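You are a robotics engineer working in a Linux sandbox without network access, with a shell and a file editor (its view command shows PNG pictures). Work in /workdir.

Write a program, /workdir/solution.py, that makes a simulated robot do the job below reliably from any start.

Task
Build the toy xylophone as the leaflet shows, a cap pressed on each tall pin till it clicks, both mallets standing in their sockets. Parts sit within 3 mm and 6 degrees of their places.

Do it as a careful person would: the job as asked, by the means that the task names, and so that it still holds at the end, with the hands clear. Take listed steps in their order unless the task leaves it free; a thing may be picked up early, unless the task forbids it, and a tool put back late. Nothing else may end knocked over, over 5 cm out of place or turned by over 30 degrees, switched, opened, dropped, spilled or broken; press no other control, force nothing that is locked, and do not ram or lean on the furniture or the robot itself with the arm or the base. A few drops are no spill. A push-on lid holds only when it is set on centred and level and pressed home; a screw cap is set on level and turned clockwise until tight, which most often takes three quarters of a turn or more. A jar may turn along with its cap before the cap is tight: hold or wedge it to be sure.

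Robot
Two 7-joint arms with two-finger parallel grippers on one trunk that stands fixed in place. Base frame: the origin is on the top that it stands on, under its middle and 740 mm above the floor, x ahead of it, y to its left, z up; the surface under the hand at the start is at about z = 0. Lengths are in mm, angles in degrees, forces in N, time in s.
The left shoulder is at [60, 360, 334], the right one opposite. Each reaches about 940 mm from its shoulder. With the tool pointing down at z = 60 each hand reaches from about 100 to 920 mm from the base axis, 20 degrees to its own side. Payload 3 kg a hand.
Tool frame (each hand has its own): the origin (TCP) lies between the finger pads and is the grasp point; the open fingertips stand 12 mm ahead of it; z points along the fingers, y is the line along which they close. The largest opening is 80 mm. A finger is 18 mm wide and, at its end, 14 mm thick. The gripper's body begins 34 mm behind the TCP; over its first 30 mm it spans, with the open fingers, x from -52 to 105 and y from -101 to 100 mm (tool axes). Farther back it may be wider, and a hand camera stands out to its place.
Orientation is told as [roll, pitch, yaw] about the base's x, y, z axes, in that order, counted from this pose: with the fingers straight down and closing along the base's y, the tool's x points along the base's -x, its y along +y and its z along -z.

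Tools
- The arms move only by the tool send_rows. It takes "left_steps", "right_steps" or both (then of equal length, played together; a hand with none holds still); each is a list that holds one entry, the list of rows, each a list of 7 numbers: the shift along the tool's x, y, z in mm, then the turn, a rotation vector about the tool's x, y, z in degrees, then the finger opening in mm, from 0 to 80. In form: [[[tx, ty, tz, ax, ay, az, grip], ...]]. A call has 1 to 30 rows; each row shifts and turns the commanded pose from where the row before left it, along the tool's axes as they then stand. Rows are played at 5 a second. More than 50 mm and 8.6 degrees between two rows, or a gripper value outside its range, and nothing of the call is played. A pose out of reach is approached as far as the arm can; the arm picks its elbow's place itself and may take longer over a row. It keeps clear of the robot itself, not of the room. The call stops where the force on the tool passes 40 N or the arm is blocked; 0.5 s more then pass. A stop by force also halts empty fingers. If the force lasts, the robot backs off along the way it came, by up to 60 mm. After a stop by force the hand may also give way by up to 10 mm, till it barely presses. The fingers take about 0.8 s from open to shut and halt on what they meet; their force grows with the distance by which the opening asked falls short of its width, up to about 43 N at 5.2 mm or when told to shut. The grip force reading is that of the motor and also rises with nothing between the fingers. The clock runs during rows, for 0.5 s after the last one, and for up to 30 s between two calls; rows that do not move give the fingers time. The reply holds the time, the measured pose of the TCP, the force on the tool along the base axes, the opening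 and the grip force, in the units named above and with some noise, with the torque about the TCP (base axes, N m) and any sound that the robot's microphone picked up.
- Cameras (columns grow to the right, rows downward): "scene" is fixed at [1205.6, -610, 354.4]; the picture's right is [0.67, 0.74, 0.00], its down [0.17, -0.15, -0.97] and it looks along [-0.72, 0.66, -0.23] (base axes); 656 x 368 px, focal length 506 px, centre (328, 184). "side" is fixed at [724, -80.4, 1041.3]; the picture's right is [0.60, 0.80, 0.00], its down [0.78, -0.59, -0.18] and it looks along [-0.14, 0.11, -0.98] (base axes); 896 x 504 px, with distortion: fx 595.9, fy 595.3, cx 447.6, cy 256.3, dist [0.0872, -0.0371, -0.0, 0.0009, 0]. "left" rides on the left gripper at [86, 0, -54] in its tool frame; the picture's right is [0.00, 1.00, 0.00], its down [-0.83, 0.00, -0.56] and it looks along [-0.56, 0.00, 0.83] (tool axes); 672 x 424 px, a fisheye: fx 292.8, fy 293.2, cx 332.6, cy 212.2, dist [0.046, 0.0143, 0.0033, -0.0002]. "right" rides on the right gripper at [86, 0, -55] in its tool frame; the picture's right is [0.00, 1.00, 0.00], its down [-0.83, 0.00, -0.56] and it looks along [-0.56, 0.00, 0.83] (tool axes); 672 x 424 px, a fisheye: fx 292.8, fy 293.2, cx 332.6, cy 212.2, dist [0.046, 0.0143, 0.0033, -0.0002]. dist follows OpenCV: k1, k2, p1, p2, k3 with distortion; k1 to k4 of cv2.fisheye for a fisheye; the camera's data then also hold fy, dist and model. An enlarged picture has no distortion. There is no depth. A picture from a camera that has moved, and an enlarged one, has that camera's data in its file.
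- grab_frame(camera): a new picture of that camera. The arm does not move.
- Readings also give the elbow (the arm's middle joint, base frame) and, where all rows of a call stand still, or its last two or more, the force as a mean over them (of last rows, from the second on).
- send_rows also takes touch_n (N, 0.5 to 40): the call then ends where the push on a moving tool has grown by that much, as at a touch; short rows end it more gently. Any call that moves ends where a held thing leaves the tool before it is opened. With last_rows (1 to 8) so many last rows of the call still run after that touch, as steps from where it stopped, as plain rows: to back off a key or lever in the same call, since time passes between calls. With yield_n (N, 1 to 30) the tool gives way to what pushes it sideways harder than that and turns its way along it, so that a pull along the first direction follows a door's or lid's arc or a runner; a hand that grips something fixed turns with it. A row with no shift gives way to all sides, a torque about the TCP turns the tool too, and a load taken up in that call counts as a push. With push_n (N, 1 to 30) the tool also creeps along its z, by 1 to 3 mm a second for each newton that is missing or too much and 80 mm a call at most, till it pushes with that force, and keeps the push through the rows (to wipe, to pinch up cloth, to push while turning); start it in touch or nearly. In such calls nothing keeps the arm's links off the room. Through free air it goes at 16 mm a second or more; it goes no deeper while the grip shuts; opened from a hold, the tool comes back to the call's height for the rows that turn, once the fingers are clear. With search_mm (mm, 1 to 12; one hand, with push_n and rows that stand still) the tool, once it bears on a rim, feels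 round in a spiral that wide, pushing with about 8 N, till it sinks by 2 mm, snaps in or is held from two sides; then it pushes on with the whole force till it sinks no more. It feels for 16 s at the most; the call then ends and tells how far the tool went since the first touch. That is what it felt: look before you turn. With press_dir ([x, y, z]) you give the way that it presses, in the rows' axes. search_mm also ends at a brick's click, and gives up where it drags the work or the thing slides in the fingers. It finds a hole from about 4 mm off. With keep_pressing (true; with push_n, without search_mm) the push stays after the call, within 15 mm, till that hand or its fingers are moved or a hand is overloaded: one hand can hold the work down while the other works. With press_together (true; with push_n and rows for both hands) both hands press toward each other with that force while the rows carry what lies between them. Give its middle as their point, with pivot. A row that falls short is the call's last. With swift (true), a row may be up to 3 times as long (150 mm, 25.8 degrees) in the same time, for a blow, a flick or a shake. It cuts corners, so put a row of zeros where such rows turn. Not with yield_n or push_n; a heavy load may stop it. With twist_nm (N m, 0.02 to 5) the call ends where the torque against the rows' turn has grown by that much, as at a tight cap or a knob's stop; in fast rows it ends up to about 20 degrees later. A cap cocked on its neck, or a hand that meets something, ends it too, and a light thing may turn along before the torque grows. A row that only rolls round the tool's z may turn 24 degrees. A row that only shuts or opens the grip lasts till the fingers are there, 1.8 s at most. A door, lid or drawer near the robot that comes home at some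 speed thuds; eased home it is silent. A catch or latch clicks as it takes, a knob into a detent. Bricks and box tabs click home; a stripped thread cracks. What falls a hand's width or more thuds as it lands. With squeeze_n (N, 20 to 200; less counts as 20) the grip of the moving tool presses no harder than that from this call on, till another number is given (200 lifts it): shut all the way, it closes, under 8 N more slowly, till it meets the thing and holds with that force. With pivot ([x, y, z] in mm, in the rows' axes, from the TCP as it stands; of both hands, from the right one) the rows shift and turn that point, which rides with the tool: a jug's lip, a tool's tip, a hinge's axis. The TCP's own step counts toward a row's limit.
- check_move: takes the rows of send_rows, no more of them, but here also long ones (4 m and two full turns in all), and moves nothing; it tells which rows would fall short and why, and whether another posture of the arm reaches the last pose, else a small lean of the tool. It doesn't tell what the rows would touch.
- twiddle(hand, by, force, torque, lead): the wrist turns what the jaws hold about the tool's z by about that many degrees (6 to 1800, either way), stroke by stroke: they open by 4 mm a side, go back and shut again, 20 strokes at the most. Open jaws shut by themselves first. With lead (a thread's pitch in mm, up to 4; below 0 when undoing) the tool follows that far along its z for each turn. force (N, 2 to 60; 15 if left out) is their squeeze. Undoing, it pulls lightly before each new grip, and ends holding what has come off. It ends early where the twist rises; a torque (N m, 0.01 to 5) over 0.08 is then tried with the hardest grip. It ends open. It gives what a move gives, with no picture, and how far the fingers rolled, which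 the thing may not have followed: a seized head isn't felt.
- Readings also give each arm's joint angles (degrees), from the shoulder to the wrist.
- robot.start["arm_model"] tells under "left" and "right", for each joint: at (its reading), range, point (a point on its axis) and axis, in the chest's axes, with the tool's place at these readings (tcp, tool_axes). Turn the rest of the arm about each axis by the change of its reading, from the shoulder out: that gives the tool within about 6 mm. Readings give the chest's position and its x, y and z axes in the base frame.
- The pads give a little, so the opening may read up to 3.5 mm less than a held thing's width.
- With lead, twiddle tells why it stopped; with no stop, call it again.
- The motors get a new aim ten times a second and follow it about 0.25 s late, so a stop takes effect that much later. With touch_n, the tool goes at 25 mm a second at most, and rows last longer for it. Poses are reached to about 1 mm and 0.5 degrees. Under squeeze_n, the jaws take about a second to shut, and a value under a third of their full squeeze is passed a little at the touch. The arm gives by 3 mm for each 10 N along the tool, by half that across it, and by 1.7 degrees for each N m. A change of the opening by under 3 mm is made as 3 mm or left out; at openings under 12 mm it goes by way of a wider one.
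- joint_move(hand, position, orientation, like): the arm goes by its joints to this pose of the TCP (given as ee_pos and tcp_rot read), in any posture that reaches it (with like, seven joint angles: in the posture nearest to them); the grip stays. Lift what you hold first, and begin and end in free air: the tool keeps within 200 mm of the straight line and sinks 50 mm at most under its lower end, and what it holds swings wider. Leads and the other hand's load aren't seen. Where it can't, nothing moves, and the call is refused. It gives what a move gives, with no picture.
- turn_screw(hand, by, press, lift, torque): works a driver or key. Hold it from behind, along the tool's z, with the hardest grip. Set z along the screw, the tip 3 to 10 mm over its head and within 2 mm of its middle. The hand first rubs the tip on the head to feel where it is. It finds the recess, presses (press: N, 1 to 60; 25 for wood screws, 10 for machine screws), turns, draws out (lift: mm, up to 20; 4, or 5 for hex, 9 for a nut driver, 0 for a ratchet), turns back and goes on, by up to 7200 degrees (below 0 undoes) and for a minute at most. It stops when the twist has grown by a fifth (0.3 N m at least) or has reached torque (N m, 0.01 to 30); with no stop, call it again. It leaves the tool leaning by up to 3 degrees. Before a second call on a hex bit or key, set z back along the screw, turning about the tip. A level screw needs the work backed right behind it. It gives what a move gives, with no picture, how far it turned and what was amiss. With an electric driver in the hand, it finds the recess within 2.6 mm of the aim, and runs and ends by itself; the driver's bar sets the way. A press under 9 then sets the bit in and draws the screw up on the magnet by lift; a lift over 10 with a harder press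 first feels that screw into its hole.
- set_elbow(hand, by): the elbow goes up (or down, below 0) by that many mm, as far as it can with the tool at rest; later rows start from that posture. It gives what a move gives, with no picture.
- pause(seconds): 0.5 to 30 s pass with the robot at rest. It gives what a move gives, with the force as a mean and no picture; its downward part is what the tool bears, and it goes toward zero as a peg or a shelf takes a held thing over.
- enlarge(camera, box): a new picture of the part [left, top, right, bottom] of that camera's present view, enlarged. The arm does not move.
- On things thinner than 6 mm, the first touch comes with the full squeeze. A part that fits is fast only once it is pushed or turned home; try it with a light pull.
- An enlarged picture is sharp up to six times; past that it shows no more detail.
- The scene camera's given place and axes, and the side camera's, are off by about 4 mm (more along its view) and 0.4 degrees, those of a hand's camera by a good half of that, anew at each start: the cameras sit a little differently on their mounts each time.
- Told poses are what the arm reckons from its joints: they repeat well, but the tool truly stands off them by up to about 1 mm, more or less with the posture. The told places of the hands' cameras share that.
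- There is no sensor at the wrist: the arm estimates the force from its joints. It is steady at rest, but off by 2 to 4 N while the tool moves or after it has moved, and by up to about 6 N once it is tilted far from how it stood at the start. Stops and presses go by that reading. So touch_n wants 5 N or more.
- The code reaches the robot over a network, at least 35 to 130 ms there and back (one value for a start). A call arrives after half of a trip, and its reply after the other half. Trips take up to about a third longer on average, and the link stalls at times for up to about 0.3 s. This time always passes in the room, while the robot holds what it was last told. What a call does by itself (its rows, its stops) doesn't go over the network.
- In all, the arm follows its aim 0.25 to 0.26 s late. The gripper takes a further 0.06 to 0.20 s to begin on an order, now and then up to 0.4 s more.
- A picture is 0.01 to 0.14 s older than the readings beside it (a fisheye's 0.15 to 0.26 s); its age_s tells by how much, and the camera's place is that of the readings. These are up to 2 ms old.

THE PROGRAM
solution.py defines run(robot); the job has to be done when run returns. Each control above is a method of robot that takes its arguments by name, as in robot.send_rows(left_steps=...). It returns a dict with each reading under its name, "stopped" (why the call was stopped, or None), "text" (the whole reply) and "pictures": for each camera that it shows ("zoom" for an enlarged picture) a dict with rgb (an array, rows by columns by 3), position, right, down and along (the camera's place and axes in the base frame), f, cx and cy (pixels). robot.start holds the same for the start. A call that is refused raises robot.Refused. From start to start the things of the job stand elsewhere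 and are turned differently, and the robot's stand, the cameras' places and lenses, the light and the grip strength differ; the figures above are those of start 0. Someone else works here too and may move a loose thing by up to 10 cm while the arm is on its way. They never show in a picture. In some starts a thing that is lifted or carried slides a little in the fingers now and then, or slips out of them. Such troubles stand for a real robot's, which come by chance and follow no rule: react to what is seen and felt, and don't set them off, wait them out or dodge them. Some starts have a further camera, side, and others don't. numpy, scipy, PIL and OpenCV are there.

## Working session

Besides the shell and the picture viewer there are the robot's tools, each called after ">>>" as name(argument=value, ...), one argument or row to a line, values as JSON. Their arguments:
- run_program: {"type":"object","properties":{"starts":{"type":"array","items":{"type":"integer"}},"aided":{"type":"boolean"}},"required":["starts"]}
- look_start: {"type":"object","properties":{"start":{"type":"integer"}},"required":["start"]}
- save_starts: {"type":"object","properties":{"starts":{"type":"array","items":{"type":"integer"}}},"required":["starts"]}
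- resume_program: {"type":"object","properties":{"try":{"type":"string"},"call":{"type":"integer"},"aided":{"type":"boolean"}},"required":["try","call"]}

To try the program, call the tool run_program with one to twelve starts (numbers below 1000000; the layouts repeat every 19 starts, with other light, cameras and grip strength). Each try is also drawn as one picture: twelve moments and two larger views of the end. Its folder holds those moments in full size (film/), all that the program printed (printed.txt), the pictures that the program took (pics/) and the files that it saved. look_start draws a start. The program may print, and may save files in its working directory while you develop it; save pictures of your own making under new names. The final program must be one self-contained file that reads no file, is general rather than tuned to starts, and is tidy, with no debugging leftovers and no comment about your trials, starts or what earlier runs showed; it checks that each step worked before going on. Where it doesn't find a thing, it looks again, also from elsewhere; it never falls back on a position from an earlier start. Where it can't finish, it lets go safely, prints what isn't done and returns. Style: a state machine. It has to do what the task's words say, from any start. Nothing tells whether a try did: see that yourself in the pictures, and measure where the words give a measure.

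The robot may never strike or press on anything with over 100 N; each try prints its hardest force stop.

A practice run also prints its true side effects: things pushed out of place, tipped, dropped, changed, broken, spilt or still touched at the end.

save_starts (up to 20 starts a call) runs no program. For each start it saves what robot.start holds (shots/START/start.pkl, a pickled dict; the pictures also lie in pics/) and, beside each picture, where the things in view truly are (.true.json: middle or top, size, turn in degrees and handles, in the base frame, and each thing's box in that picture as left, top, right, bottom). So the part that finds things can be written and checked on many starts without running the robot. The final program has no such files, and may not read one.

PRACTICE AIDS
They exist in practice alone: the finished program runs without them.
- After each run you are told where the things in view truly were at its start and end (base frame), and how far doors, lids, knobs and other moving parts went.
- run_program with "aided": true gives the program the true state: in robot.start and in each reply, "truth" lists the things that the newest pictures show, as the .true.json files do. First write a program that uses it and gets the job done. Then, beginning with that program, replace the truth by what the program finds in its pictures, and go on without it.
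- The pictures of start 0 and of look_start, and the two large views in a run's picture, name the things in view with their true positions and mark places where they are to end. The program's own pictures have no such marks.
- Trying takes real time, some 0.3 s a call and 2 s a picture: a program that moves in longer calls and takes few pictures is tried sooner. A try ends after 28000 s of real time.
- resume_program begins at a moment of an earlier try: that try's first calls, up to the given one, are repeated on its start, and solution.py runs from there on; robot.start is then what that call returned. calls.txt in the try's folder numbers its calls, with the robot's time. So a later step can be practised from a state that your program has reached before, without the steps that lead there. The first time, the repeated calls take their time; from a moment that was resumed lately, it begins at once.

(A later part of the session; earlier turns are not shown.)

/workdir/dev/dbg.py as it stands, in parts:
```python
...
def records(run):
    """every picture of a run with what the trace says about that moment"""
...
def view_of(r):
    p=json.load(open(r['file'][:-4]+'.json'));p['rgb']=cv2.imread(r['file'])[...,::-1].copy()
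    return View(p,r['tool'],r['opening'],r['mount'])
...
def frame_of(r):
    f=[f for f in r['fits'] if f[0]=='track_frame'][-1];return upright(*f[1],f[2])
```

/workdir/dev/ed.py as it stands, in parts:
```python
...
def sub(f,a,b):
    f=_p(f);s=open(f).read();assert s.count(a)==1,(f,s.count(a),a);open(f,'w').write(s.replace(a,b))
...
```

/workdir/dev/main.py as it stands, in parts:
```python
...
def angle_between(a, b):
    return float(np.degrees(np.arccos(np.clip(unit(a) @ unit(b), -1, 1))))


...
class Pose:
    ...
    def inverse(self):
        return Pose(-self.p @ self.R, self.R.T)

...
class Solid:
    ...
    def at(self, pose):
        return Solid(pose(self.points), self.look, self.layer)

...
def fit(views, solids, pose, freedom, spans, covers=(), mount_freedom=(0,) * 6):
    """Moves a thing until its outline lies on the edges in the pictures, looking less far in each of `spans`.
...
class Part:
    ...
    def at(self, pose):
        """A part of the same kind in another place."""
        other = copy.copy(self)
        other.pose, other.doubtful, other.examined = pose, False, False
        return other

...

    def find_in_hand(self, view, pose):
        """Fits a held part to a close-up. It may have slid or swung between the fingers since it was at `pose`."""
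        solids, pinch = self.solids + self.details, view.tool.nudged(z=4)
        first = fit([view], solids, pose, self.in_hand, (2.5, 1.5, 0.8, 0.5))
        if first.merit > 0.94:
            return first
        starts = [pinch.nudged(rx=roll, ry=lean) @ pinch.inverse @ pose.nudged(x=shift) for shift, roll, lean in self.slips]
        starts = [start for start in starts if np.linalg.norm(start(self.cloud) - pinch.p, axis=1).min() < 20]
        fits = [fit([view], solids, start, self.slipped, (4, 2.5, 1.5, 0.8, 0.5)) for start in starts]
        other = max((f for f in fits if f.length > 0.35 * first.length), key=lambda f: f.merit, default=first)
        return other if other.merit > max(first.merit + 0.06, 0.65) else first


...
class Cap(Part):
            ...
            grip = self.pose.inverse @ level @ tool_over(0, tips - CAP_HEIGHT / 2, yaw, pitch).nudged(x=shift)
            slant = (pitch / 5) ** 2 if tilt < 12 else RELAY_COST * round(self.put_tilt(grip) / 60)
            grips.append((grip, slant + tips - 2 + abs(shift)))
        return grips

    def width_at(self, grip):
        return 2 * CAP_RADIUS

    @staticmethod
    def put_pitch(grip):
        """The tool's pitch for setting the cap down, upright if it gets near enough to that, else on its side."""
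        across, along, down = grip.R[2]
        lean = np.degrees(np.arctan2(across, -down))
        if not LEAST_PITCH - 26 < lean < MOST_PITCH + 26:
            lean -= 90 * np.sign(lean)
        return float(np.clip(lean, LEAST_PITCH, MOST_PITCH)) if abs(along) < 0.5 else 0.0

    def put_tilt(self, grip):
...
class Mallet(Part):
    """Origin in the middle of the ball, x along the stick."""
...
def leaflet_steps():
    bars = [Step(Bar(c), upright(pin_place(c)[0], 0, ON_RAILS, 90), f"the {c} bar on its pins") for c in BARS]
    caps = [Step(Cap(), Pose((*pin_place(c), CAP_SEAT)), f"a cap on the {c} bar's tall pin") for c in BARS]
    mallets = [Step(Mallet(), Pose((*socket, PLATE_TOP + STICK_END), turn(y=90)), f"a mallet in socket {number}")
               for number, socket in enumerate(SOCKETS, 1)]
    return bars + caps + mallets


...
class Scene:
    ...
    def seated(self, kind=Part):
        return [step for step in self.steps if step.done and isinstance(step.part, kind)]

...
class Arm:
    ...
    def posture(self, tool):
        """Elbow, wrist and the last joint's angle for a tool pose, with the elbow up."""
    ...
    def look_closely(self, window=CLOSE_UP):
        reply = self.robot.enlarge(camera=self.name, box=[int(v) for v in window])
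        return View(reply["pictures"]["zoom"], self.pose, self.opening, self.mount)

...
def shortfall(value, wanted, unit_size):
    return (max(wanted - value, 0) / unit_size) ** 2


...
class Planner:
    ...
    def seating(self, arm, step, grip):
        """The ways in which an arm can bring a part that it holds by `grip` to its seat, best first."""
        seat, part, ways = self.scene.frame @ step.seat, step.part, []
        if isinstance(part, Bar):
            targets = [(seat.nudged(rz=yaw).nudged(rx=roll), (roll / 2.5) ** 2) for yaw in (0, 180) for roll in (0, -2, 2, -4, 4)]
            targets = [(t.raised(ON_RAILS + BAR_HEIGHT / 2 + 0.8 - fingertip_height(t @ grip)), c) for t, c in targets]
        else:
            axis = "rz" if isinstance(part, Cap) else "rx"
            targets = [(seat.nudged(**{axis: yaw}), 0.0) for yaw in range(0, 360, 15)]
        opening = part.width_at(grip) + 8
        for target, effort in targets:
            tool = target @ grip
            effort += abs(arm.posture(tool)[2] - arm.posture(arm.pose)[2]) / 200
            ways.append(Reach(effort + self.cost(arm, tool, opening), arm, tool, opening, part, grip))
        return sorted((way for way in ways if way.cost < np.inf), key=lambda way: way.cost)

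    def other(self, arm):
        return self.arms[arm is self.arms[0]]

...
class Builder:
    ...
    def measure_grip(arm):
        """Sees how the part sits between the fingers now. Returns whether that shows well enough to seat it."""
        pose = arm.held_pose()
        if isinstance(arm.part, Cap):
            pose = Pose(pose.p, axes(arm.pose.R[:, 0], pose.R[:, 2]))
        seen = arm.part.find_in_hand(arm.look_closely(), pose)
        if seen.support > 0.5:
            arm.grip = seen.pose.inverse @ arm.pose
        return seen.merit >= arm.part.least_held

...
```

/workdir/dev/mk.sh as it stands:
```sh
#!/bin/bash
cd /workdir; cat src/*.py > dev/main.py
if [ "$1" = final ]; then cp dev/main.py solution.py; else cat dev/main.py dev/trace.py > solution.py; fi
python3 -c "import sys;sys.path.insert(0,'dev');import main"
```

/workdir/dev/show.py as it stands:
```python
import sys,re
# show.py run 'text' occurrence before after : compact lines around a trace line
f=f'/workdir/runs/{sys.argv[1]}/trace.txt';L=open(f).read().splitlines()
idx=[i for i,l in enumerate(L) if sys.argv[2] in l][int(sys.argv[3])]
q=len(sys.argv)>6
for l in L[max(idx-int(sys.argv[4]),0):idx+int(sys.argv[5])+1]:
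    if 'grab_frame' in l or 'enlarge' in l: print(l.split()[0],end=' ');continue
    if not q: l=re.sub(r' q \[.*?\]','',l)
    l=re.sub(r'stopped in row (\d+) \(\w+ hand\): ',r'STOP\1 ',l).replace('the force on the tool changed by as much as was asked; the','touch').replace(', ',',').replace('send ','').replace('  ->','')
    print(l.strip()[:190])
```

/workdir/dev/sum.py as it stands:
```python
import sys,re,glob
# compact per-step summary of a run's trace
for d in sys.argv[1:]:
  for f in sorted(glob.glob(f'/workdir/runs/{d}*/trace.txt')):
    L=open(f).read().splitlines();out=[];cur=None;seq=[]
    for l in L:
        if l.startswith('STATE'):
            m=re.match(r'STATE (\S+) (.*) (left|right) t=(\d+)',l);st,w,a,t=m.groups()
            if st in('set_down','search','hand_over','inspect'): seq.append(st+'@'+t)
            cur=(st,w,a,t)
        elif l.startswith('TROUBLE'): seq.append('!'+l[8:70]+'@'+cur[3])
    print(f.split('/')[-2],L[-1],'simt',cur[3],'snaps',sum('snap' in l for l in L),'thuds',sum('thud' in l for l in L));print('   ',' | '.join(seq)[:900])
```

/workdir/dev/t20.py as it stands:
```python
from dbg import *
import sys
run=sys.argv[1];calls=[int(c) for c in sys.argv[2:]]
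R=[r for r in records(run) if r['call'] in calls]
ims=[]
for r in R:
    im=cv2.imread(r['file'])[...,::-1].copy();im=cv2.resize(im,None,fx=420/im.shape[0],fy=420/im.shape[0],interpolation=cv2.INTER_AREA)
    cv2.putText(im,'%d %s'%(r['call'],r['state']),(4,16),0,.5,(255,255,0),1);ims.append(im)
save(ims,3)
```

View /workdir/v/a.png

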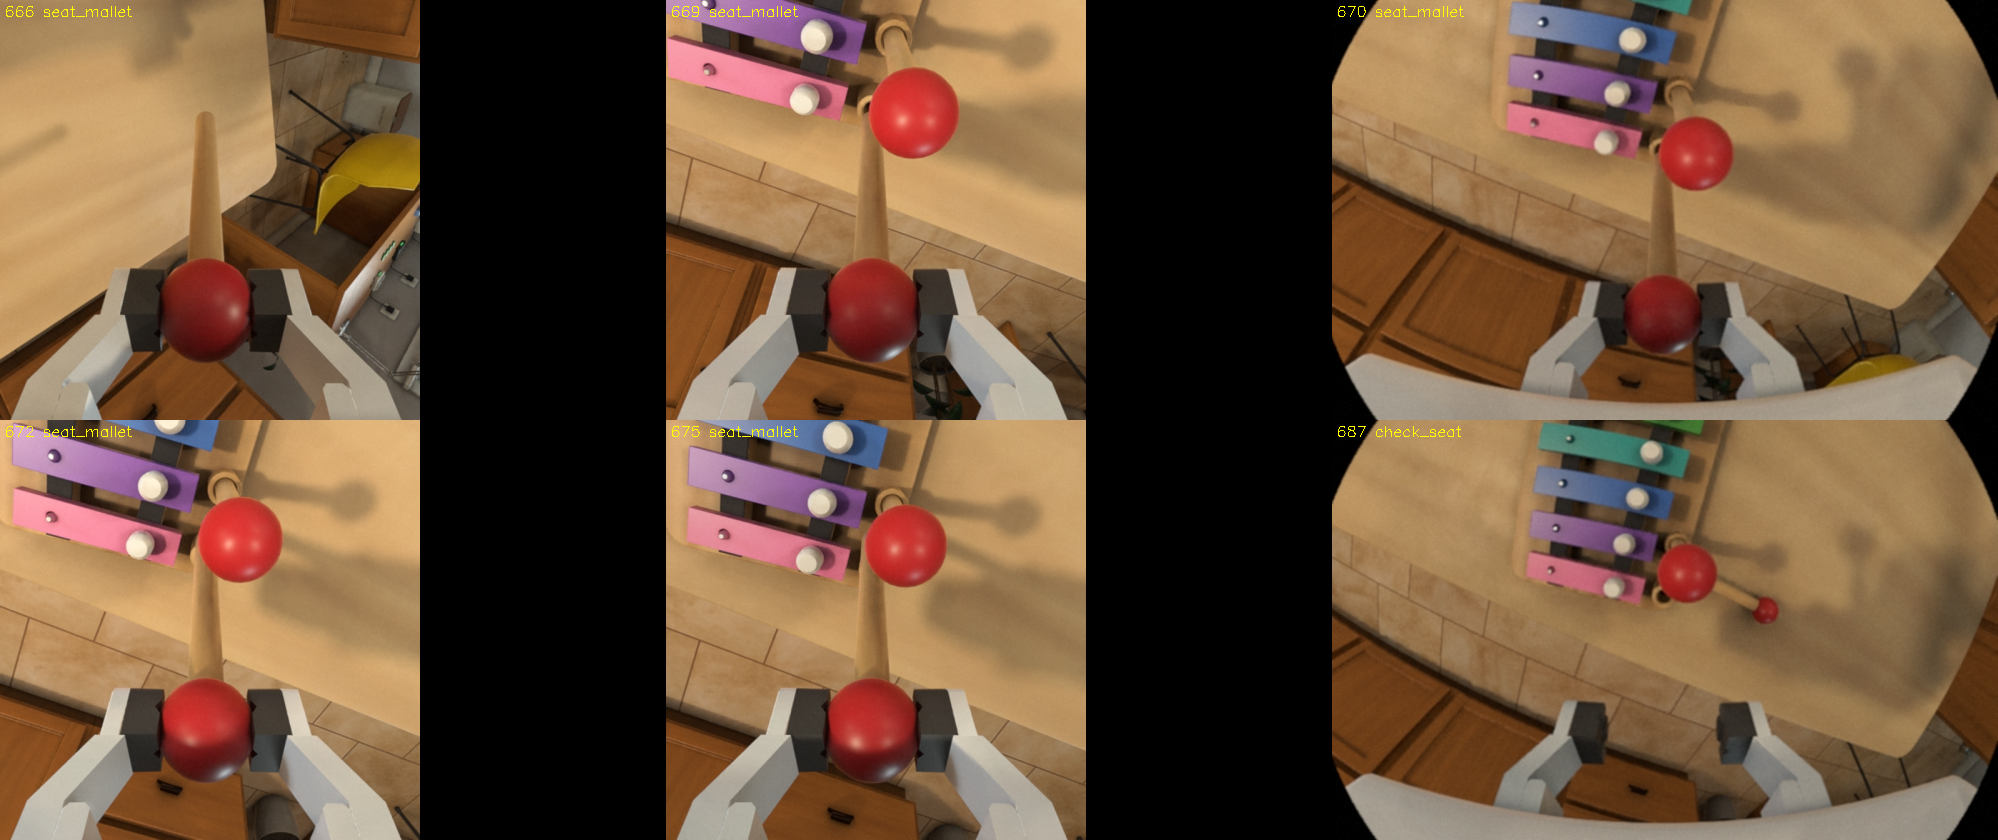

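```bash
cd /workdir/dev; cat ed.py; cat > e.py <<'EOF'
from ed import *
sub('d_parts','def find_in_hand(self, view, pose):','def find_in_hand(self, view, pose, covers):')
sub('d_parts','first = fit([view], solids, pose, self.in_hand, (2.5, 1.5, 0.8, 0.5))','first = fit([view], solids, pose, self.in_hand, (2.5, 1.5, 0.8, 0.5), covers)')
sub('d_parts','fits = [fit([view], solids, start, self.slipped, (4, 2.5, 1.5, 0.8, 0.5)) for start in starts]','fits = [fit([view], solids, start, self.slipped, (4, 2.5, 1.5, 0.8, 0.5), covers) for start in starts]')
sub('h_builder','''    @staticmethod
    def measure_grip(arm):''','''    def measure_grip(self, arm):''')
sub('h_builder','''        seen = arm.part.find_in_hand(arm.look_closely(), pose)
''','''        standing = [Mallet.ball.at(self.scene.frame @ step.seat) for step in self.scene.seated(Mallet)]
        seen = arm.part.find_in_hand(arm.look_closely(), pose, standing)
''')
sub('g_plan','''        """The ways in which an arm can bring a part that it holds by `grip` to its seat, best first."""
        seat, part, ways = self.scene.frame @ step.seat, step.part, []
''','''        """The ways in which an arm can bring a part that it holds by `grip` to its seat, best first.

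        A mallet that stands already should not be on the camera's side, where its ball would hide the seat.
        """
        seat, part, ways = self.scene.frame @ step.seat, step.part, []
        standing = [self.scene.frame(other.seat.p) - seat.p for other in self.scene.seated(Mallet)]
''')
sub('g_plan','''            effort += abs(arm.posture(tool)[2] - arm.posture(arm.pose)[2]) / 200
            ways.append(''','''            effort += abs(arm.posture(tool)[2] - arm.posture(arm.pose)[2]) / 200
            effort += sum(shortfall(angle_between(tool.R[:, 0], towards), 50, 15) for towards in standing)
            ways.append(''')
EOF
python3 e.py; ./mk.sh; cat > t57.py <<'EOF'
from dbg import *
ims=[]
for run in sorted(os.listdir('/workdir/runs')):
    if run[:3] not in('031','032'): continue
    R=records(run)
    for i,r in enumerate(R):
        if r['state']!='seat_mallet' or not r['zoom'] or 'socket 2' not in r['words'] or not (i+1<len(R) and R[i+1]['state']=='seat_mallet' and not R[i+1]['zoom']): continue
        try: fr=frame_of(R[i+1])
        except Exception: continue
        v=view_of(r);m=Mallet();pose=r['tool']@Mallet.by_ball.inverse
        st=leaflet_steps()[-2]
        cov=[Mallet.ball.at(fr@st.seat)]
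        a=m.find_in_hand(v,pose,());b=m.find_in_hand(v,pose,cov)
        ang=angle_between(r['tool'].R[:,0],fr(st.seat.p)-fr(leaflet_steps()[-1].seat.p))
        if ang<70: print(run,r['call'],'angle %.0f'%ang,'merit %.2f -> %.2f'%(a.merit,b.merit),'end',r['tool'].inverse(a.pose((134,0,0))).round(1),r['tool'].inverse(b.pose((134,0,0))).round(1))
EOF
python3 t57.py
```

```text
def _p(f): return f if '/' in f else '/workdir/src/'+f+('' if f.endswith('.py') else '.py')
def sub(f,a,b):
    f=_p(f);s=open(f).read();assert s.count(a)==1,(f,s.count(a),a);open(f,'w').write(s.replace(a,b))
def between(f,a,b,new):
    f=_p(f);s=open(f).read();assert s.count(a)==1,(f,s.count(a),a);i=s.index(a);j=s.index(b,i+1);open(f,'w').write(s[:i]+new+s[j:])
031_start58 796 angle 45 merit 0.99 -> 0.99 end [  1.   -0.9 136.6] [  1.   -0.9 136.6]
031_start61 720 angle 45 merit 1.00 -> 1.00 end [-2.300e+00  1.000e-01  1.358e+02] [-2.300e+00  1.000e-01  1.358e+02]
031_start62 765 angle 45 merit 0.96 -> 0.96 end [  0.    0.9 136.1] [  0.    0.9 136.1]
031_start63 1263 angle 45 merit 0.90 -> 0.90 end [ -0.6  -0.5 137.2] [ -0.6  -0.5 137.2]
031_start64 836 angle 45 merit 0.98 -> 0.98 end [  0.5  -1.9 136.8] [  0.5  -1.9 136.8]
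031_start66 742 angle 45 merit 0.97 -> 0.97 end [  0.7  -2.4 135.8] [  0.7  -2.4 135.8]
031_start79 768 angle 30 merit 1.00 -> 1.00 end [ -1.   -1.  135.8] [ -1.   -1.  135.8]
032_start67 718 angle 45 merit 0.95 -> 0.95 end [ -1.   -0.6 135.9] [ -1.   -0.6 135.9]
032_start68 669 angle 15 merit 0.80 -> 0.97 end [ -8.2   1.2 136.4] [ -8.3   1.3 136.4]
032_start68 672 angle 17 merit 0.78 -> 0.93 end [ 1.200e+00 -1.000e-01  1.368e+02] [  0.2  -0.2 136.8]
032_start68 675 angle 18 merit 0.80 -> 0.95 end [ -0.3  -0.  136.5] [-6.000e-01 -1.000e-01  1.365e+02]
032_start68 827 angle 15 merit 0.81 -> 0.98 end [ 1.200e+00 -1.000e-01  1.358e+02] [ -7.5   0.7 135.1]
032_start70 668 angle 14 merit 0.80 -> 1.00 end [ -1.1  -1.1 136.8] [ -1.4  -1.1 136.8]
032_start71 741 angle 44 merit 0.97 -> 0.97 end [ -0.5  -0.7 136.7] [ -0.5  -0.7 136.7]
032_start72 694 angle 15 merit 0.86 -> 0.95 end [ -1.4  -0.9 135.9] [ -1.3  -0.9 135.9]
032_start74 699 angle 15 merit 0.88 -> 1.00 end [  2.8  -1.5 136.6] [ -1.   -1.8 136.6]
032_start98 954 angle 30 merit 0.96 -> 0.96 end [  1.7  -0.  135.9] [  1.7  -0.  135.9]
```

```bash
cd /workdir; cp /tmp/src_bak4/d_parts.py /tmp/src_bak4/h_builder.py src/; cd dev; cat > e.py <<'EOF'
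from ed import *
sub('g_plan','towards), 50, 15)','towards), 50, 10)')
EOF
python3 e.py; ./mk.sh; diff -r /tmp/src_bak4 ../src; cd ..; python3 dev/sum.py 032; for k in "032_start68 no hand gets" ; do python3 dev/show.py 032_start68 'no hand gets' 0 25 25 | cut -c1-200; done
```

```text
diff -r /tmp/src_bak4/g_plan.py ../src/g_plan.py
86c86,89
<         """The ways in which an arm can bring a part that it holds by `grip` to its seat, best first."""
---
>         """The ways in which an arm can bring a part that it holds by `grip` to its seat, best first.
> 
>         A mallet that stands already should not be on the camera's side, where its ball would hide the seat.
>         """
87a91
>         standing = [self.scene.frame(other.seat.p) - seat.p for other in self.scene.seated(Mallet)]
97a102
>             effort += sum(shortfall(angle_between(tool.R[:, 0], towards), 50, 10) for towards in standing)
032_start67 END real 1799 cpu 123 done 18 troubles 1 simt 881 snaps 8 thuds 0
    !the teal bar does not lie between the fingers as it should@244 | hand_over@772 | hand_over@836 | inspect@877
032_start68 END real 2109 cpu 148 done 18 troubles 4 simt 1055 snaps 8 thuds 0
    !no hand gets at the blue bar@251 | search@254 | hand_over@748 | hand_over@811 | !the mallet did not stay in its place@855 | !the mallet is no longer in the left hand@896 | !the mallet did not stay in its place@911 | set_down@972 | hand_over@1011 | inspect@1052
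032_start70 END real 1694 cpu 109 done 18 troubles 0 simt 804 snaps 8 thuds 0
    hand_over@692 | hand_over@758 | inspect@798
032_start71 END real 1843 cpu 117 done 18 troubles 0 simt 878 snaps 8 thuds 0
    hand_over@776 | hand_over@837 | inspect@874
032_start72 END real 1816 cpu 124 done 18 troubles 1 simt 882 snaps 8 thuds 0
    !the orange bar does not lie between the fingers as it should@111 | hand_over@772 | hand_over@837 | inspect@874
032_start74 END real 1783 cpu 120 done 18 troubles 1 simt 812 snaps 8 thuds 0
    !the cap and its seat do not keep still@400 | hand_over@707 | hand_over@765 | inspect@803
032_start76 END real 1760 cpu 120 done 18 troubles 0 simt 848 snaps 8 thuds 0
    hand_over@744 | hand_over@808 | inspect@846
032_start83 END real 1940 cpu 132 done 18 troubles 0 simt 942 snaps 8 thuds 0
    set_down@234 | hand_over@794 | set_down@862 | hand_over@897 | inspect@938
032_start84 END real 1888 cpu 136 done 18 troubles 1 simt 948 snaps 8 thuds 0
    !the green bar stands on a pin@220 | hand_over@804 | set_down@868 | hand_over@898 | inspect@944
032_start92 END real 1955 cpu 137 done 18 troubles 1 simt 957 snaps 8 thuds 0
    !the cap does not lie between the fingers as it should@502 | hand_over@834 | hand_over@908 | inspect@953
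032_start94 END real 1957 cpu 120 done 18 troubles 0 simt 963 snaps 8 thuds 0
    set_down@274 | hand_over@799 | set_down@871 | hand_over@914 | inspect@963
032_start98 END real 2219 cpu 132 done 18 troubles 0 simt 1168 snaps 8 thuds 0
    set_down@306 | hand_over@999 | set_down@1077 | hand_over@1125 | inspect@1162
#187 fit find_in_hand [656.6,220.7,75.6] y0.3 t0.4 d [-0.1,-0.16,0.42] [-0.0,0.2,0.1] n127 s1.00 f0.99 b1.00
STATE seat_bar the teal bar on its pins left t=238 cpu=44
#189 l 14 [545.8,-174.3,79.1] [-1.7,0.0,-80.1] w 22.2 F [-0.5,3.8,0.1]
#190 fit find_in_hand [550.1,-198.9,68.8] y100.1 t1.9 d [0.11,-0.16,-0.22] [0.0,0.2,0.0] n126 s1.00 f1.00 b1.00
#191 fit track_frame [531.5,-201.7,0.0] y10.1 t0.0 d [-0.23,-0.07,0.0] [0.0,0.0,0.1] n907 s0.87 f0.97 b0.79
#192 l 2 [545.9,-173.9,72.2] [-1.7,0.0,-80.1] w 22.2 F [-1.9,0.6,-0.4]
#193 l 2 [545.8,-173.7,70.9] [-2.0,0.4,-80.1] w 22.2 F [-2.2,1.0,-0.7]
#194 l 2 [545.4,-173.6,69.1] [-1.7,0.0,-80.1] w 22.2 F [-0.3,2.5,0.1]
#195 l 6 {'touch_n': 8} -> [545.6,-174.3,52.3] [-2.0,0.5,-80.1] w 22.2 F [-0.5,0.3,0.7]
#196 fit find_in_hand [549.9,-198.4,42.1] y100.0 t2.3 d [0.42,-0.14,0.31] [0.0,-0.2,-0.1] n127 s0.98 f0.94 b0.93
#197 l 2 [545.6,-174.4,52.6] [-2.0,0.4,-80.1] w 31.1 F [-0.9,0.1,1.1]
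#198 l 3 [545.4,-174.1,67.9] [-2.0,0.4,-80.1] w 31.1 F [0.1,1.9,-0.7]
#199 l 3 [545.4,-174.2,113.2] [-2.0,0.4,-80.1] w 31.1 F [0.4,1.9,-0.5]
STATE check_seat the teal bar on its pins left t=251 cpu=44
#200 fit track_frame [531.4,-201.6,0.0] y10.0 t0.0 d [-0.07,0.13,0.0] [0.0,0.0,-0.1] n1192 s0.90 f0.94 b0.89
fit offsets [550.0,-198.2,35.2] y99.6 t0.4 d [0.11,-0.35,0.23] [0.1,-0.4,-0.4] n156 s1.00 f0.92 b1.00
fit offsets [549.9,-197.9,35.8] y99.6 t0.7 d [0.39,-0.35,-3.23] [0.1,-0.7,-0.4] n156 s1.00 f0.92 b1.00
fit offsets [550.0,-198.1,35.3] y99.6 t0.4 d [0.36,-0.36,-2.64] [0.1,-4.4,-0.4] n156 s1.00 f0.92 b1.00
fit offsets [549.9,-197.8,36.0] y99.6 t0.9 d [0.32,-0.35,-2.08] [0.1,3.1,-0.5] n156 s1.00 f0.92 b1.00
STATE choose the teal bar on its pins left t=251 cpu=44
TROUBLE no hand gets at the blue bar
STATE recover the blue bar on its pins left t=251 cpu=45
#201 l 2 [545.3,-174.2,112.9] [-2.0,0.4,-80.1] w 50.3 F [0.4,1.9,-0.4]
#202 STATE choose the blue bar on its pins left t=254 cpu=45
way left cost 3.0 [545.5,-173.9,53.1] y99.9 t1.8 open 31.0 grip [25.1,0.1,10.1] y-0.2 t0.2
STATE search the blue bar on its pins left t=254 cpu=45
#204 l 15 [429.8,270.5,399.3] [0.2,0.0,-90.1] w 79.9 F [-0.4,1.5,-1.9]
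#205 STATE choose the blue bar on its pins left t=258 cpu=47
#207 l 14 [615.3,181.2,100.3] [0.0,-10.3,-179.9] w 50.0 F [-1.1,1.5,1.8]
way left cost 6.5 [615.6,182.0,15.7] y0.1 t10.0 open 30.0 grip [12.0,0.0,10.7] y-0.0 t10.0
STATE aim the blue bar on its pins left t=264 cpu=48
#208 #210 l 2 [616.6,182.7,101.4] [0.0,-9.7,-179.7] w 50.0 F [0.2,2.8,-0.8]
way left cost 6.8 [616.5,182.6,15.7] y0.1 t10.0 open 30.0 grip [12.0,0.0,10.7] y-0.0 t10.0
STATE grasp the blue bar on its pins left t=266 cpu=49
#211 l 4 [616.1,183.1,43.4] [-0.1,-9.9,179.8] w 30.0 F [-0.4,2.1,-1.4]
#212 fit grasp [604.9,180.3,5.0] y0.0 t0.0 d [0.41,-0.2,0.0] [0.0,0.0,-0.0] n181 s1.00 f0.99 b1.00
#213 l 2 [616.7,182.3,33.6] [0.3,-10.2,-179.7] w 30.0 F [0.0,2.3,0.7]
#214 l 2 [616.8,182.2,31.5] [-0.1,-9.9,179.8] w 30.0 F [-0.9,1.3,0.1]
#215 l 2 [617.0,182.1,29.6] [-0.1,-9.9,-179.7] w 30.0 F [0.6,0.6,-0.1]
#216 l 5 {'touch_n': 7} -> [617.7,182.2,15.5] [0.1,-10.1,179.9] w 30.0 F [1.3,3.5,2.1]
#217 l 2 [617.6,182.2,15.4] [0.1,-10.1,179.9] w 22.2 F [1.1,3.8,2.2]
#218 l 3 [617.8,182.2,30.6] [0.1,-10.1,179.9] w 22.2 F [-0.3,0.2,-1.0]
```

```bash
cd /workdir; python3 dev/show.py 032_start74 'TROUBLE' 0 60 1 | cut -c1-150 | awk '!/fit find_in_hand/ || ++n%5==1' | tail -22; echo; python3 dev/show.py 032_start84 'TROUBLE' 0 16 22 | cut -c1-160; echo; for r in 67 72 92; do python3 dev/show.py 032_start$r 'TROUBLE' 0 6 0 | cut -c1-160; done
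```

```text
#354 fit find_in_hand [425.3,-82.4,71.4] y-21.2 t0.2 d [0.03,-0.03,-0.01] [0.0,0.0,0.0] n35 s0.63 f0.71 b0.54
fit find_in_hand [427.0,-82.8,69.4] y-21.2 t16.9 d [-0.64,0.16,-0.81] [0.0,-1.7,0.0] n38 s0.34 f0.61 b0.30
fit find_in_hand [421.6,-81.4,69.7] y-21.2 t15.2 d [0.07,-0.5,0.89] [0.0,0.0,-0.0] n36 s0.22 f0.83 b0.21
fit find_in_hand [432.4,-84.1,71.9] y-21.2 t16.4 d [-0.67,0.88,0.11] [0.0,-1.2,0.0] n35 s0.74 f0.57 b0.76
#355 fit track_frame [522.9,-107.3,0.0] y8.8 t0.0 d [0.07,0.18,0.0] [0.0,0.0,-0.0] n687 s0.91 f0.87 b0.82
#356 l 2 [426.2,-83.9,78.7] [0.0,0.2,158.9] w 14.5 F [1.9,2.3,3.0]
fit find_in_hand [426.5,-83.6,70.5] y-21.1 t14.9 d [1.21,-0.07,0.03] [0.0,-0.5,-0.0] n35 s0.54 f0.51 b0.54
fit find_in_hand [419.9,-81.2,72.6] y-21.1 t14.8 d [-0.1,-0.13,0.14] [-0.0,-0.6,-0.0] n36 s0.28 f0.97 b0.24
fit find_in_hand [430.0,-84.3,71.1] y-21.1 t15.3 d [-1.52,0.58,1.57] [0.0,-0.1,-0.0] n30 s0.57 f0.70 b0.55
#358 fit track_frame [523.0,-107.5,0.0] y8.8 t0.0 d [0.07,-0.22,0.0] [0.0,0.0,-0.0] n762 s0.90 f0.89 b0.83
#359 l 2 [429.6,-84.7,82.2] [0.0,-5.5,158.5] w 14.5 F [1.7,3.1,1.2]
fit find_in_hand [425.8,-83.1,72.2] y-21.5 t6.1 d [0.24,-0.17,1.85] [-0.0,1.1,-0.0] n35 s0.34 f0.77 b0.42
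fit find_in_hand [420.8,-81.1,69.0] y-21.5 t7.3 d [0.47,-0.2,-0.72] [-0.0,-0.1,0.0] n36 s0.28 f0.86 b0.26
fit find_in_hand [431.2,-84.7,70.6] y-21.5 t7.6 d [-0.39,0.31,-0.48] [0.0,-0.4,0.0] n36 s0.53 f0.58 b0.50
#361 fit track_frame [523.1,-107.5,0.0] y8.8 t0.0 d [0.08,-0.01,0.0] [0.0,0.0,0.0] n691 s0.90 f0.90 b0.80
#362 l 2 [425.5,-82.7,78.9] [-0.2,1.1,159.1] w 14.5 F [-0.8,1.2,0.7]
TROUBLE the cap and its seat do not keep still
STATE recover a cap on the orange bar's tall pin left t=410 cpu=76

fit track_frame [511.4,-60.9,0.0] y137.9 t0.0 d [0.83,-0.35,0.0] [0.0,0.0,-0.2] n945 s0.30 f0.62 b0.35
fit track_frame [508.9,-58.7,0.0] y138.0 t0.0 d [0.67,-0.23,0.0] [0.0,0.0,-0.2] n938 s0.45 f0.63 b0.46
fit track_frame [508.3,-58.2,0.0] y138.0 t0.0 d [-2.05,-0.25,0.0] [0.0,0.0,-0.2] n1002 s0.38 f0.66 b0.45
fit track_frame [503.4,-54.2,0.0] y138.1 t0.0 d [0.78,0.02,0.0] [0.0,0.0,-0.1] n956 s0.48 f0.74 b0.41
fit track_frame [500.7,-51.8,0.0] y138.2 t0.0 d [0.87,0.07,0.0] [0.0,0.0,0.0] n969 s0.54 f0.81 b0.46
fit track_frame [498.5,-49.8,0.0] y138.2 t0.0 d [0.35,-0.02,0.0] [0.0,0.0,0.0] n956 s0.85 f0.98 b0.75
fit track_frame [498.5,-49.7,0.0] y138.2 t0.0 d [-3.13,-0.03,0.0] [0.0,0.0,-0.0] n973 s0.85 f0.97 b0.76
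fit track_frame [492.4,-44.4,0.0] y138.2 t0.0 d [1.53,0.07,0.0] [0.0,0.0,0.1] n957 s0.49 f0.83 b0.36
fit track_frame [492.2,-44.3,0.0] y138.2 t0.0 d [-1.81,0.09,0.0] [0.0,0.0,0.0] n975 s0.47 f0.82 b0.34
fit track_frame [489.0,-41.4,0.0] y138.2 t0.0 d [-0.97,0.06,0.0] [0.0,0.0,0.0] n976 s0.39 f0.76 b0.37
fit track_frame [485.4,-39.1,0.0] y138.2 t0.0 d [-0.27,0.74,0.0] [0.0,0.0,0.0] n967 s0.35 f0.74 b0.31
fit track_frame [498.5,-49.8,0.0] y138.2 t0.0 d [-0.03,0.0,0.0] [0.0,0.0,0.0] n961 s0.84 f0.98 b0.75
#183 l 2 [513.2,-62.4,72.3] [1.7,-0.2,-131.7] w 22.0 F [-0.7,0.6,0.8]
#184 l 2 [512.1,-61.8,69.2] [2.2,0.0,-131.7] w 22.0 F [-0.6,-0.1,1.1]
#185 l 2 [513.0,-62.2,68.5] [1.7,-0.2,-131.7] w 22.0 F [-1.3,-0.2,1.4]
#186 l 6 {'touch_n': 8} -> [513.3,-62.1,63.9] [2.0,-0.2,-132.0] w 22.0 F [-0.2,0.1,0.4] STOP5 touch commanded pose now li
TROUBLE the green bar stands on a pin
STATE recover the green bar on its pins left t=230 cpu=36
#187 l 3 [512.9,-62.0,78.3] [1.9,-0.2,-132.0] w 22.0 F [-0.2,0.9,0.2]
#188 l 2 [512.8,-62.5,94.8] [2.0,0.3,-132.1] w 22.0 F [-1.0,2.2,-0.2]
STATE deliver the green bar on its pins left t=232 cpu=36
#189 fit find_in_hand [512.5,-62.3,85.1] y47.7 t2.1 d [0.02,-0.02,-0.04] [-0.0,0.6,-0.1] n153 s1.00 f0.99 b1.00
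STATE seat_bar the green bar on its pins left t=232 cpu=36
#191 l 2 [512.3,-61.9,77.9] [2.0,0.3,-131.5] w 22.0 F [-0.7,1.7,0.0]
#192 fit find_in_hand [512.0,-61.6,68.3] y48.3 t2.1 d [0.06,0.1,0.2] [-0.0,-0.0,-0.1] n150 s1.00 f1.00 b1.00
#193 fit track_frame [498.8,-49.6,0.0] y138.2 t0.0 d [-0.12,-0.27,0.0] [0.0,0.0,0.0] n981 s0.86 f0.98 b0.77
#194 l 2 [513.1,-62.9,72.3] [1.9,0.8,-131.5] w 22.0 F [-0.9,1.2,0.1]
#195 l 2 [513.2,-61.7,69.6] [2.0,0.3,-131.5] w 22.0 F [-0.7,1.0,-0.4]
#196 l 2 [512.5,-62.3,67.6] [2.0,0.3,-131.5] w 22.0 F [-0.8,1.3,-0.3]
#197 l 5 {'touch_n': 8} -> [512.6,-62.5,52.5] [1.8,0.8,-132.0] w 22.0 F [-0.5,1.0,-0.1]
#198 fit find_in_hand [512.3,-62.1,43.1] y47.8 t1.9 d [-0.01,-0.04,0.13] [-0.0,-0.1,0.0] n151 s0.96 f0.99 b0.91
fit find_in_hand [464.3,-115.2,42.2] y47.7 t1.9 d [0.38,-0.15,-0.41] [0.0,0.8,-0.0] n75 s0.83 f0.88 b0.74
fit find_in_hand [459.9,-119.7,49.5] y47.4 t9.2 d [-5.3,-0.12,-3.91] [-0.0,1.3,-0.1] n66 s0.59 f0.86 b0.58
fit find_in_hand [466.0,-113.4,40.6] y47.9 t3.4 d [2.51,-0.14,7.68] [0.0,5.4,0.1] n83 s0.75 f0.88 b0.65
fit find_in_hand [460.1,-118.6,62.0] y47.2 t17.7 d [-5.53,0.05,-3.57] [0.0,0.9,0.1] n61 s0.31 f0.69 b0.28

#197 l 2 [625.1,340.8,100.7] [0.0,0.0,-6.9] w 50.0 F [0.8,0.4,-0.8]
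way left cost 0.2 [624.5,340.3,15.0] y173.1 t0.0 open 35.0 grip [0.0,0.0,10.0] y-0.0 t0.0
STATE grasp the teal bar on its pins left t=244 cpu=33
#198 l 4 [624.4,341.1,43.2] [0.0,0.0,-6.9] w 35.1 F [2.6,0.4,-0.9]
#199 fit grasp [629.5,345.2,5.0] y173.9 t0.0 d [-4.34,-5.42,0.0] [0.0,0.0,0.8] n188 s0.18 f0.17 b0.05
TROUBLE the teal bar does not lie between the fingers as it should
#81 l 2 [450.5,102.5,99.5] [-0.2,0.0,-0.3] w 50.1 F [-0.3,-0.4,-0.6]
way left cost 5.1 [450.3,101.6,15.0] y179.8 t0.0 open 30.0 grip [0.0,0.0,10.0] y180.0 t0.0
STATE grasp the orange bar on its pins left t=111 cpu=21
#82 l 4 [450.2,101.8,43.2] [0.0,-0.3,-0.3] w 30.0 F [-0.6,-0.7,-0.7]
#83 fit grasp [445.6,101.7,5.0] y-0.3 t0.0 d [-4.69,2.04,0.0] [0.0,0.0,-0.1] n207 s0.33 f0.39 b0.15
TROUBLE the orange bar does not lie between the fingers as it should
#409 r 2 [410.0,196.1,100.9] [0.1,-0.1,60.0] w 50.4 F [1.6,0.4,2.1]
way right cost 1.8 [410.1,195.8,15.5] y-120.0 t0.0 open 28.0 grip [0.0,0.0,8.0] y-120.0 t0.0
STATE grasp a cap on the orange bar's tall pin right t=502 cpu=80
#410 r 4 [410.4,194.9,43.3] [-0.3,0.1,60.0] w 28.6 F [0.2,-1.9,-0.7]
#411 fit grasp [410.1,195.8,7.5] y0.0 t0.0 d [0.0,0.0,0.0] [0.0,0.0,0.0] n57 s0.00 f0.00 b0.00
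TROUBLE the cap does not lie between the fingers as it should
```

```bash
cd /workdir/dev; python3 show.py 032_start74 '#354 ' 0 75 0 | cut -c1-150 | awk '!/fit find_in_hand/ || /#/' | tail -22; python3 show.py 032_start74 'TROUBLE' 0 0 90 | cut -c1-150 | awk '!/fit find_in_hand/ || /#/' | head -30;  python3 t20.py 032_start74 349 351 354 357 360 366
```

```text
way left cost 1.7 [570.2,82.1,15.5] y-0.0 t0.0 open 28.0 grip [0.0,0.0,8.0] y-0.0 t0.0
STATE grasp a cap on the orange bar's tall pin left t=389 cpu=74
#336 l 4 [570.3,82.4,43.7] [0.0,0.3,179.7] w 28.6 F [2.8,3.1,2.5]
#337 fit grasp [570.4,82.2,7.5] y0.0 t0.0 d [0.19,0.04,0.0] [0.0,0.0,0.0] n57 s0.89 f0.79 b0.88
#338 l 2 [570.3,82.6,33.0] [-0.4,-0.1,-179.8] w 28.6 F [1.7,1.0,2.3]
#339 l 2 [571.2,81.8,31.7] [0.3,0.0,179.7] w 28.6 F [2.0,-0.3,3.0]
#340 l 2 [569.2,82.0,28.9] [-0.1,0.3,-179.7] w 28.6 F [1.7,1.4,3.8]
#341 l 2 [571.0,82.3,30.0] [0.0,-0.4,179.8] w 28.6 F [1.3,2.5,2.8]
#342 l 2 [570.6,82.3,28.8] [0.3,0.0,-179.7] w 28.6 F [1.5,2.2,2.8]
#343 l 5 {'touch_n': 7} -> [570.1,82.4,16.0] [-0.1,0.3,179.7] w 28.6 F [1.0,0.8,4.0]
#344 l 2 [570.0,82.4,16.0] [-0.1,0.3,179.7] w 14.5 F [1.0,0.9,4.1]
#345 l 3 [570.1,82.8,30.4] [-0.1,0.3,179.8] w 14.5 F [-0.1,1.7,1.2]
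#346 l 3 [570.2,82.1,85.6] [-0.1,0.3,179.8] w 14.5 F [1.4,2.3,1.9]
STATE deliver a cap on the orange bar's tall pin left t=400 cpu=74
#347 fit find_in_hand [569.7,82.2,77.1] y-0.2 t0.0 d [-0.87,0.11,0.03] [0.0,0.0,0.0] n35 s0.97 f0.77 b0.97
STATE seat_cap a cap on the orange bar's tall pin left t=400 cpu=74
#349 l 7 [426.0,-83.4,79.3] [0.1,0.0,159.0] w 14.5 F [0.9,3.3,3.1]
#350 set_ l 0 {'hand': 'left','by': 150} -> [426.1,-83.2,79.4] [-0.3,0.1,159.0] w 14.5 F [1.8,1.9,3.0]
#351 fit find_in_hand [425.8,-82.8,70.9] y-21.0 t0.3 d [0.08,0.07,0.0] [0.0,-0.0,0.0] n35 s0.74 f0.54 b0.82
#352 fit track_frame [522.9,-107.4,0.0] y8.8 t0.0 d [-0.33,-0.68,0.0] [0.0,0.0,-0.1] n758 s0.91 f0.93 b0.83
#353 l 2 [430.3,-84.8,82.9] [-0.1,-5.9,158.8] w 14.5 F [1.1,2.5,1.5]
#354 
TROUBLE the cap and its seat do not keep still
STATE recover a cap on the orange bar's tall pin left t=410 cpu=76
#363 l 3 [425.5,-82.6,93.6] [-0.2,1.0,159.1] w 14.5 F [0.5,1.1,2.4]
#364 l 2 [425.5,-82.5,94.5] [-0.2,1.0,159.1] w 14.5 F [1.1,1.9,2.5]
STATE deliver a cap on the orange bar's tall pin left t=412 cpu=76
#365 fit find_in_hand [426.5,-82.6,86.7] y-20.9 t0.1 d [0.45,-0.04,-0.0] [-0.0,-0.0,0.0] n35 s0.80 f0.86 b0.78
STATE seat_cap a cap on the orange bar's tall pin left t=412 cpu=76
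#367 l 2 [424.5,-83.3,79.1] [-0.2,1.0,158.6] w 14.5 F [1.1,3.4,3.8]
#368 fit find_in_hand [425.5,-83.3,71.3] y-21.4 t0.2 d [0.03,0.06,-0.0] [-0.0,-0.0,-0.0] n35 s0.77 f0.60 b0.80
#369 fit track_frame [523.1,-107.2,0.0] y8.8 t0.0 d [-0.01,0.22,0.0] [0.0,0.0,-0.0] n761 s0.88 f0.91 b0.80
#370 l 2 [429.5,-85.3,82.2] [0.0,-5.7,158.9] w 14.5 F [2.6,2.2,3.4]
#371 fit find_in_hand [425.1,-83.2,71.0] y-21.1 t0.2 d [-0.35,-0.03,0.01] [-0.0,0.0,0.0] n36 s0.61 f0.75 b0.59
#372 fit track_frame [523.1,-107.4,0.0] y8.8 t0.0 d [-0.04,-0.15,0.0] [0.0,0.0,0.0] n689 s0.90 f0.86 b0.83
#373 l 2 [430.3,-84.6,76.0] [0.2,-5.2,158.4] w 14.5 F [2.7,3.2,2.4]
#374 l 2 [429.6,-84.9,74.5] [-0.6,-5.6,159.0] w 14.5 F [2.5,2.9,2.0]
#375 l 2 [430.5,-85.2,72.0] [0.1,-5.3,159.0] w 14.5 F [2.4,1.3,1.8]
#376 l 2 [430.5,-85.4,72.0] [0.0,-5.6,158.6] w 14.5 F [2.1,2.1,1.9]
#377 l 2 [429.8,-84.6,72.1] [0.0,-5.6,158.6] w 14.5 F [2.8,2.1,2.2]
#378 l 2 [430.1,-85.7,72.0] [0.0,-5.6,159.1] w 14.5 F [3.3,1.8,2.0]
#379 l 4 {'touch_n': 8} -> [429.6,-85.1,66.4] [-0.5,-5.4,159.1] w 14.5 F [1.9,0.8,3.5] STOP4 touch commanded pose now li
#380 l 5 {'push_n': 14} -> [430.8,-86.0,65.5] [-0.4,-5.4,159.1] w 14.5 F [1.3,2.6,13.2]
#381 l 5 {'push_n': 10,'search_mm': 3} -> [427.2,-84.0,60.4] [-0.1,-4.5,159.0] w 14.5 F [2.6,1.8,4.4] STOP5 it sank and bears again,or is held from tw
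#382 l 5 {'push_n': 18} -> [426.8,-83.7,58.0] [-0.1,-4.5,159.0] w 14.5 F [-1.4,6.0,14.2]
#383 l 2 [426.8,-83.6,57.8] [-0.1,-4.5,159.0] w 24.4 F [2.9,1.8,3.1]
#384 l 3 [427.6,-84.5,68.1] [-0.1,-4.5,159.0] w 24.4 F [2.0,2.6,1.4]
#385 l 3 [426.9,-84.1,113.3] [-0.1,-4.5,159.0] w 24.4 F [1.3,3.6,2.7]
STATE check_seat a cap on the orange bar's tall pin left t=434 cpu=78
#386 fit track_frame [522.7,-107.3,0.0] y8.8 t0.0 d [-0.32,0.14,0.0] [0.0,0.0,-0.0] n804 s0.90 f0.92 b0.82
fit offsets [425.2,-82.7,50.1] y8.8 t0.0 d [-0.15,0.12,1.08] [0.0,0.0,0.0] n36 s0.97 f0.81 b0.96
STATE click_cap a cap on the orange bar's tall pin left t=434 cpu=78
```

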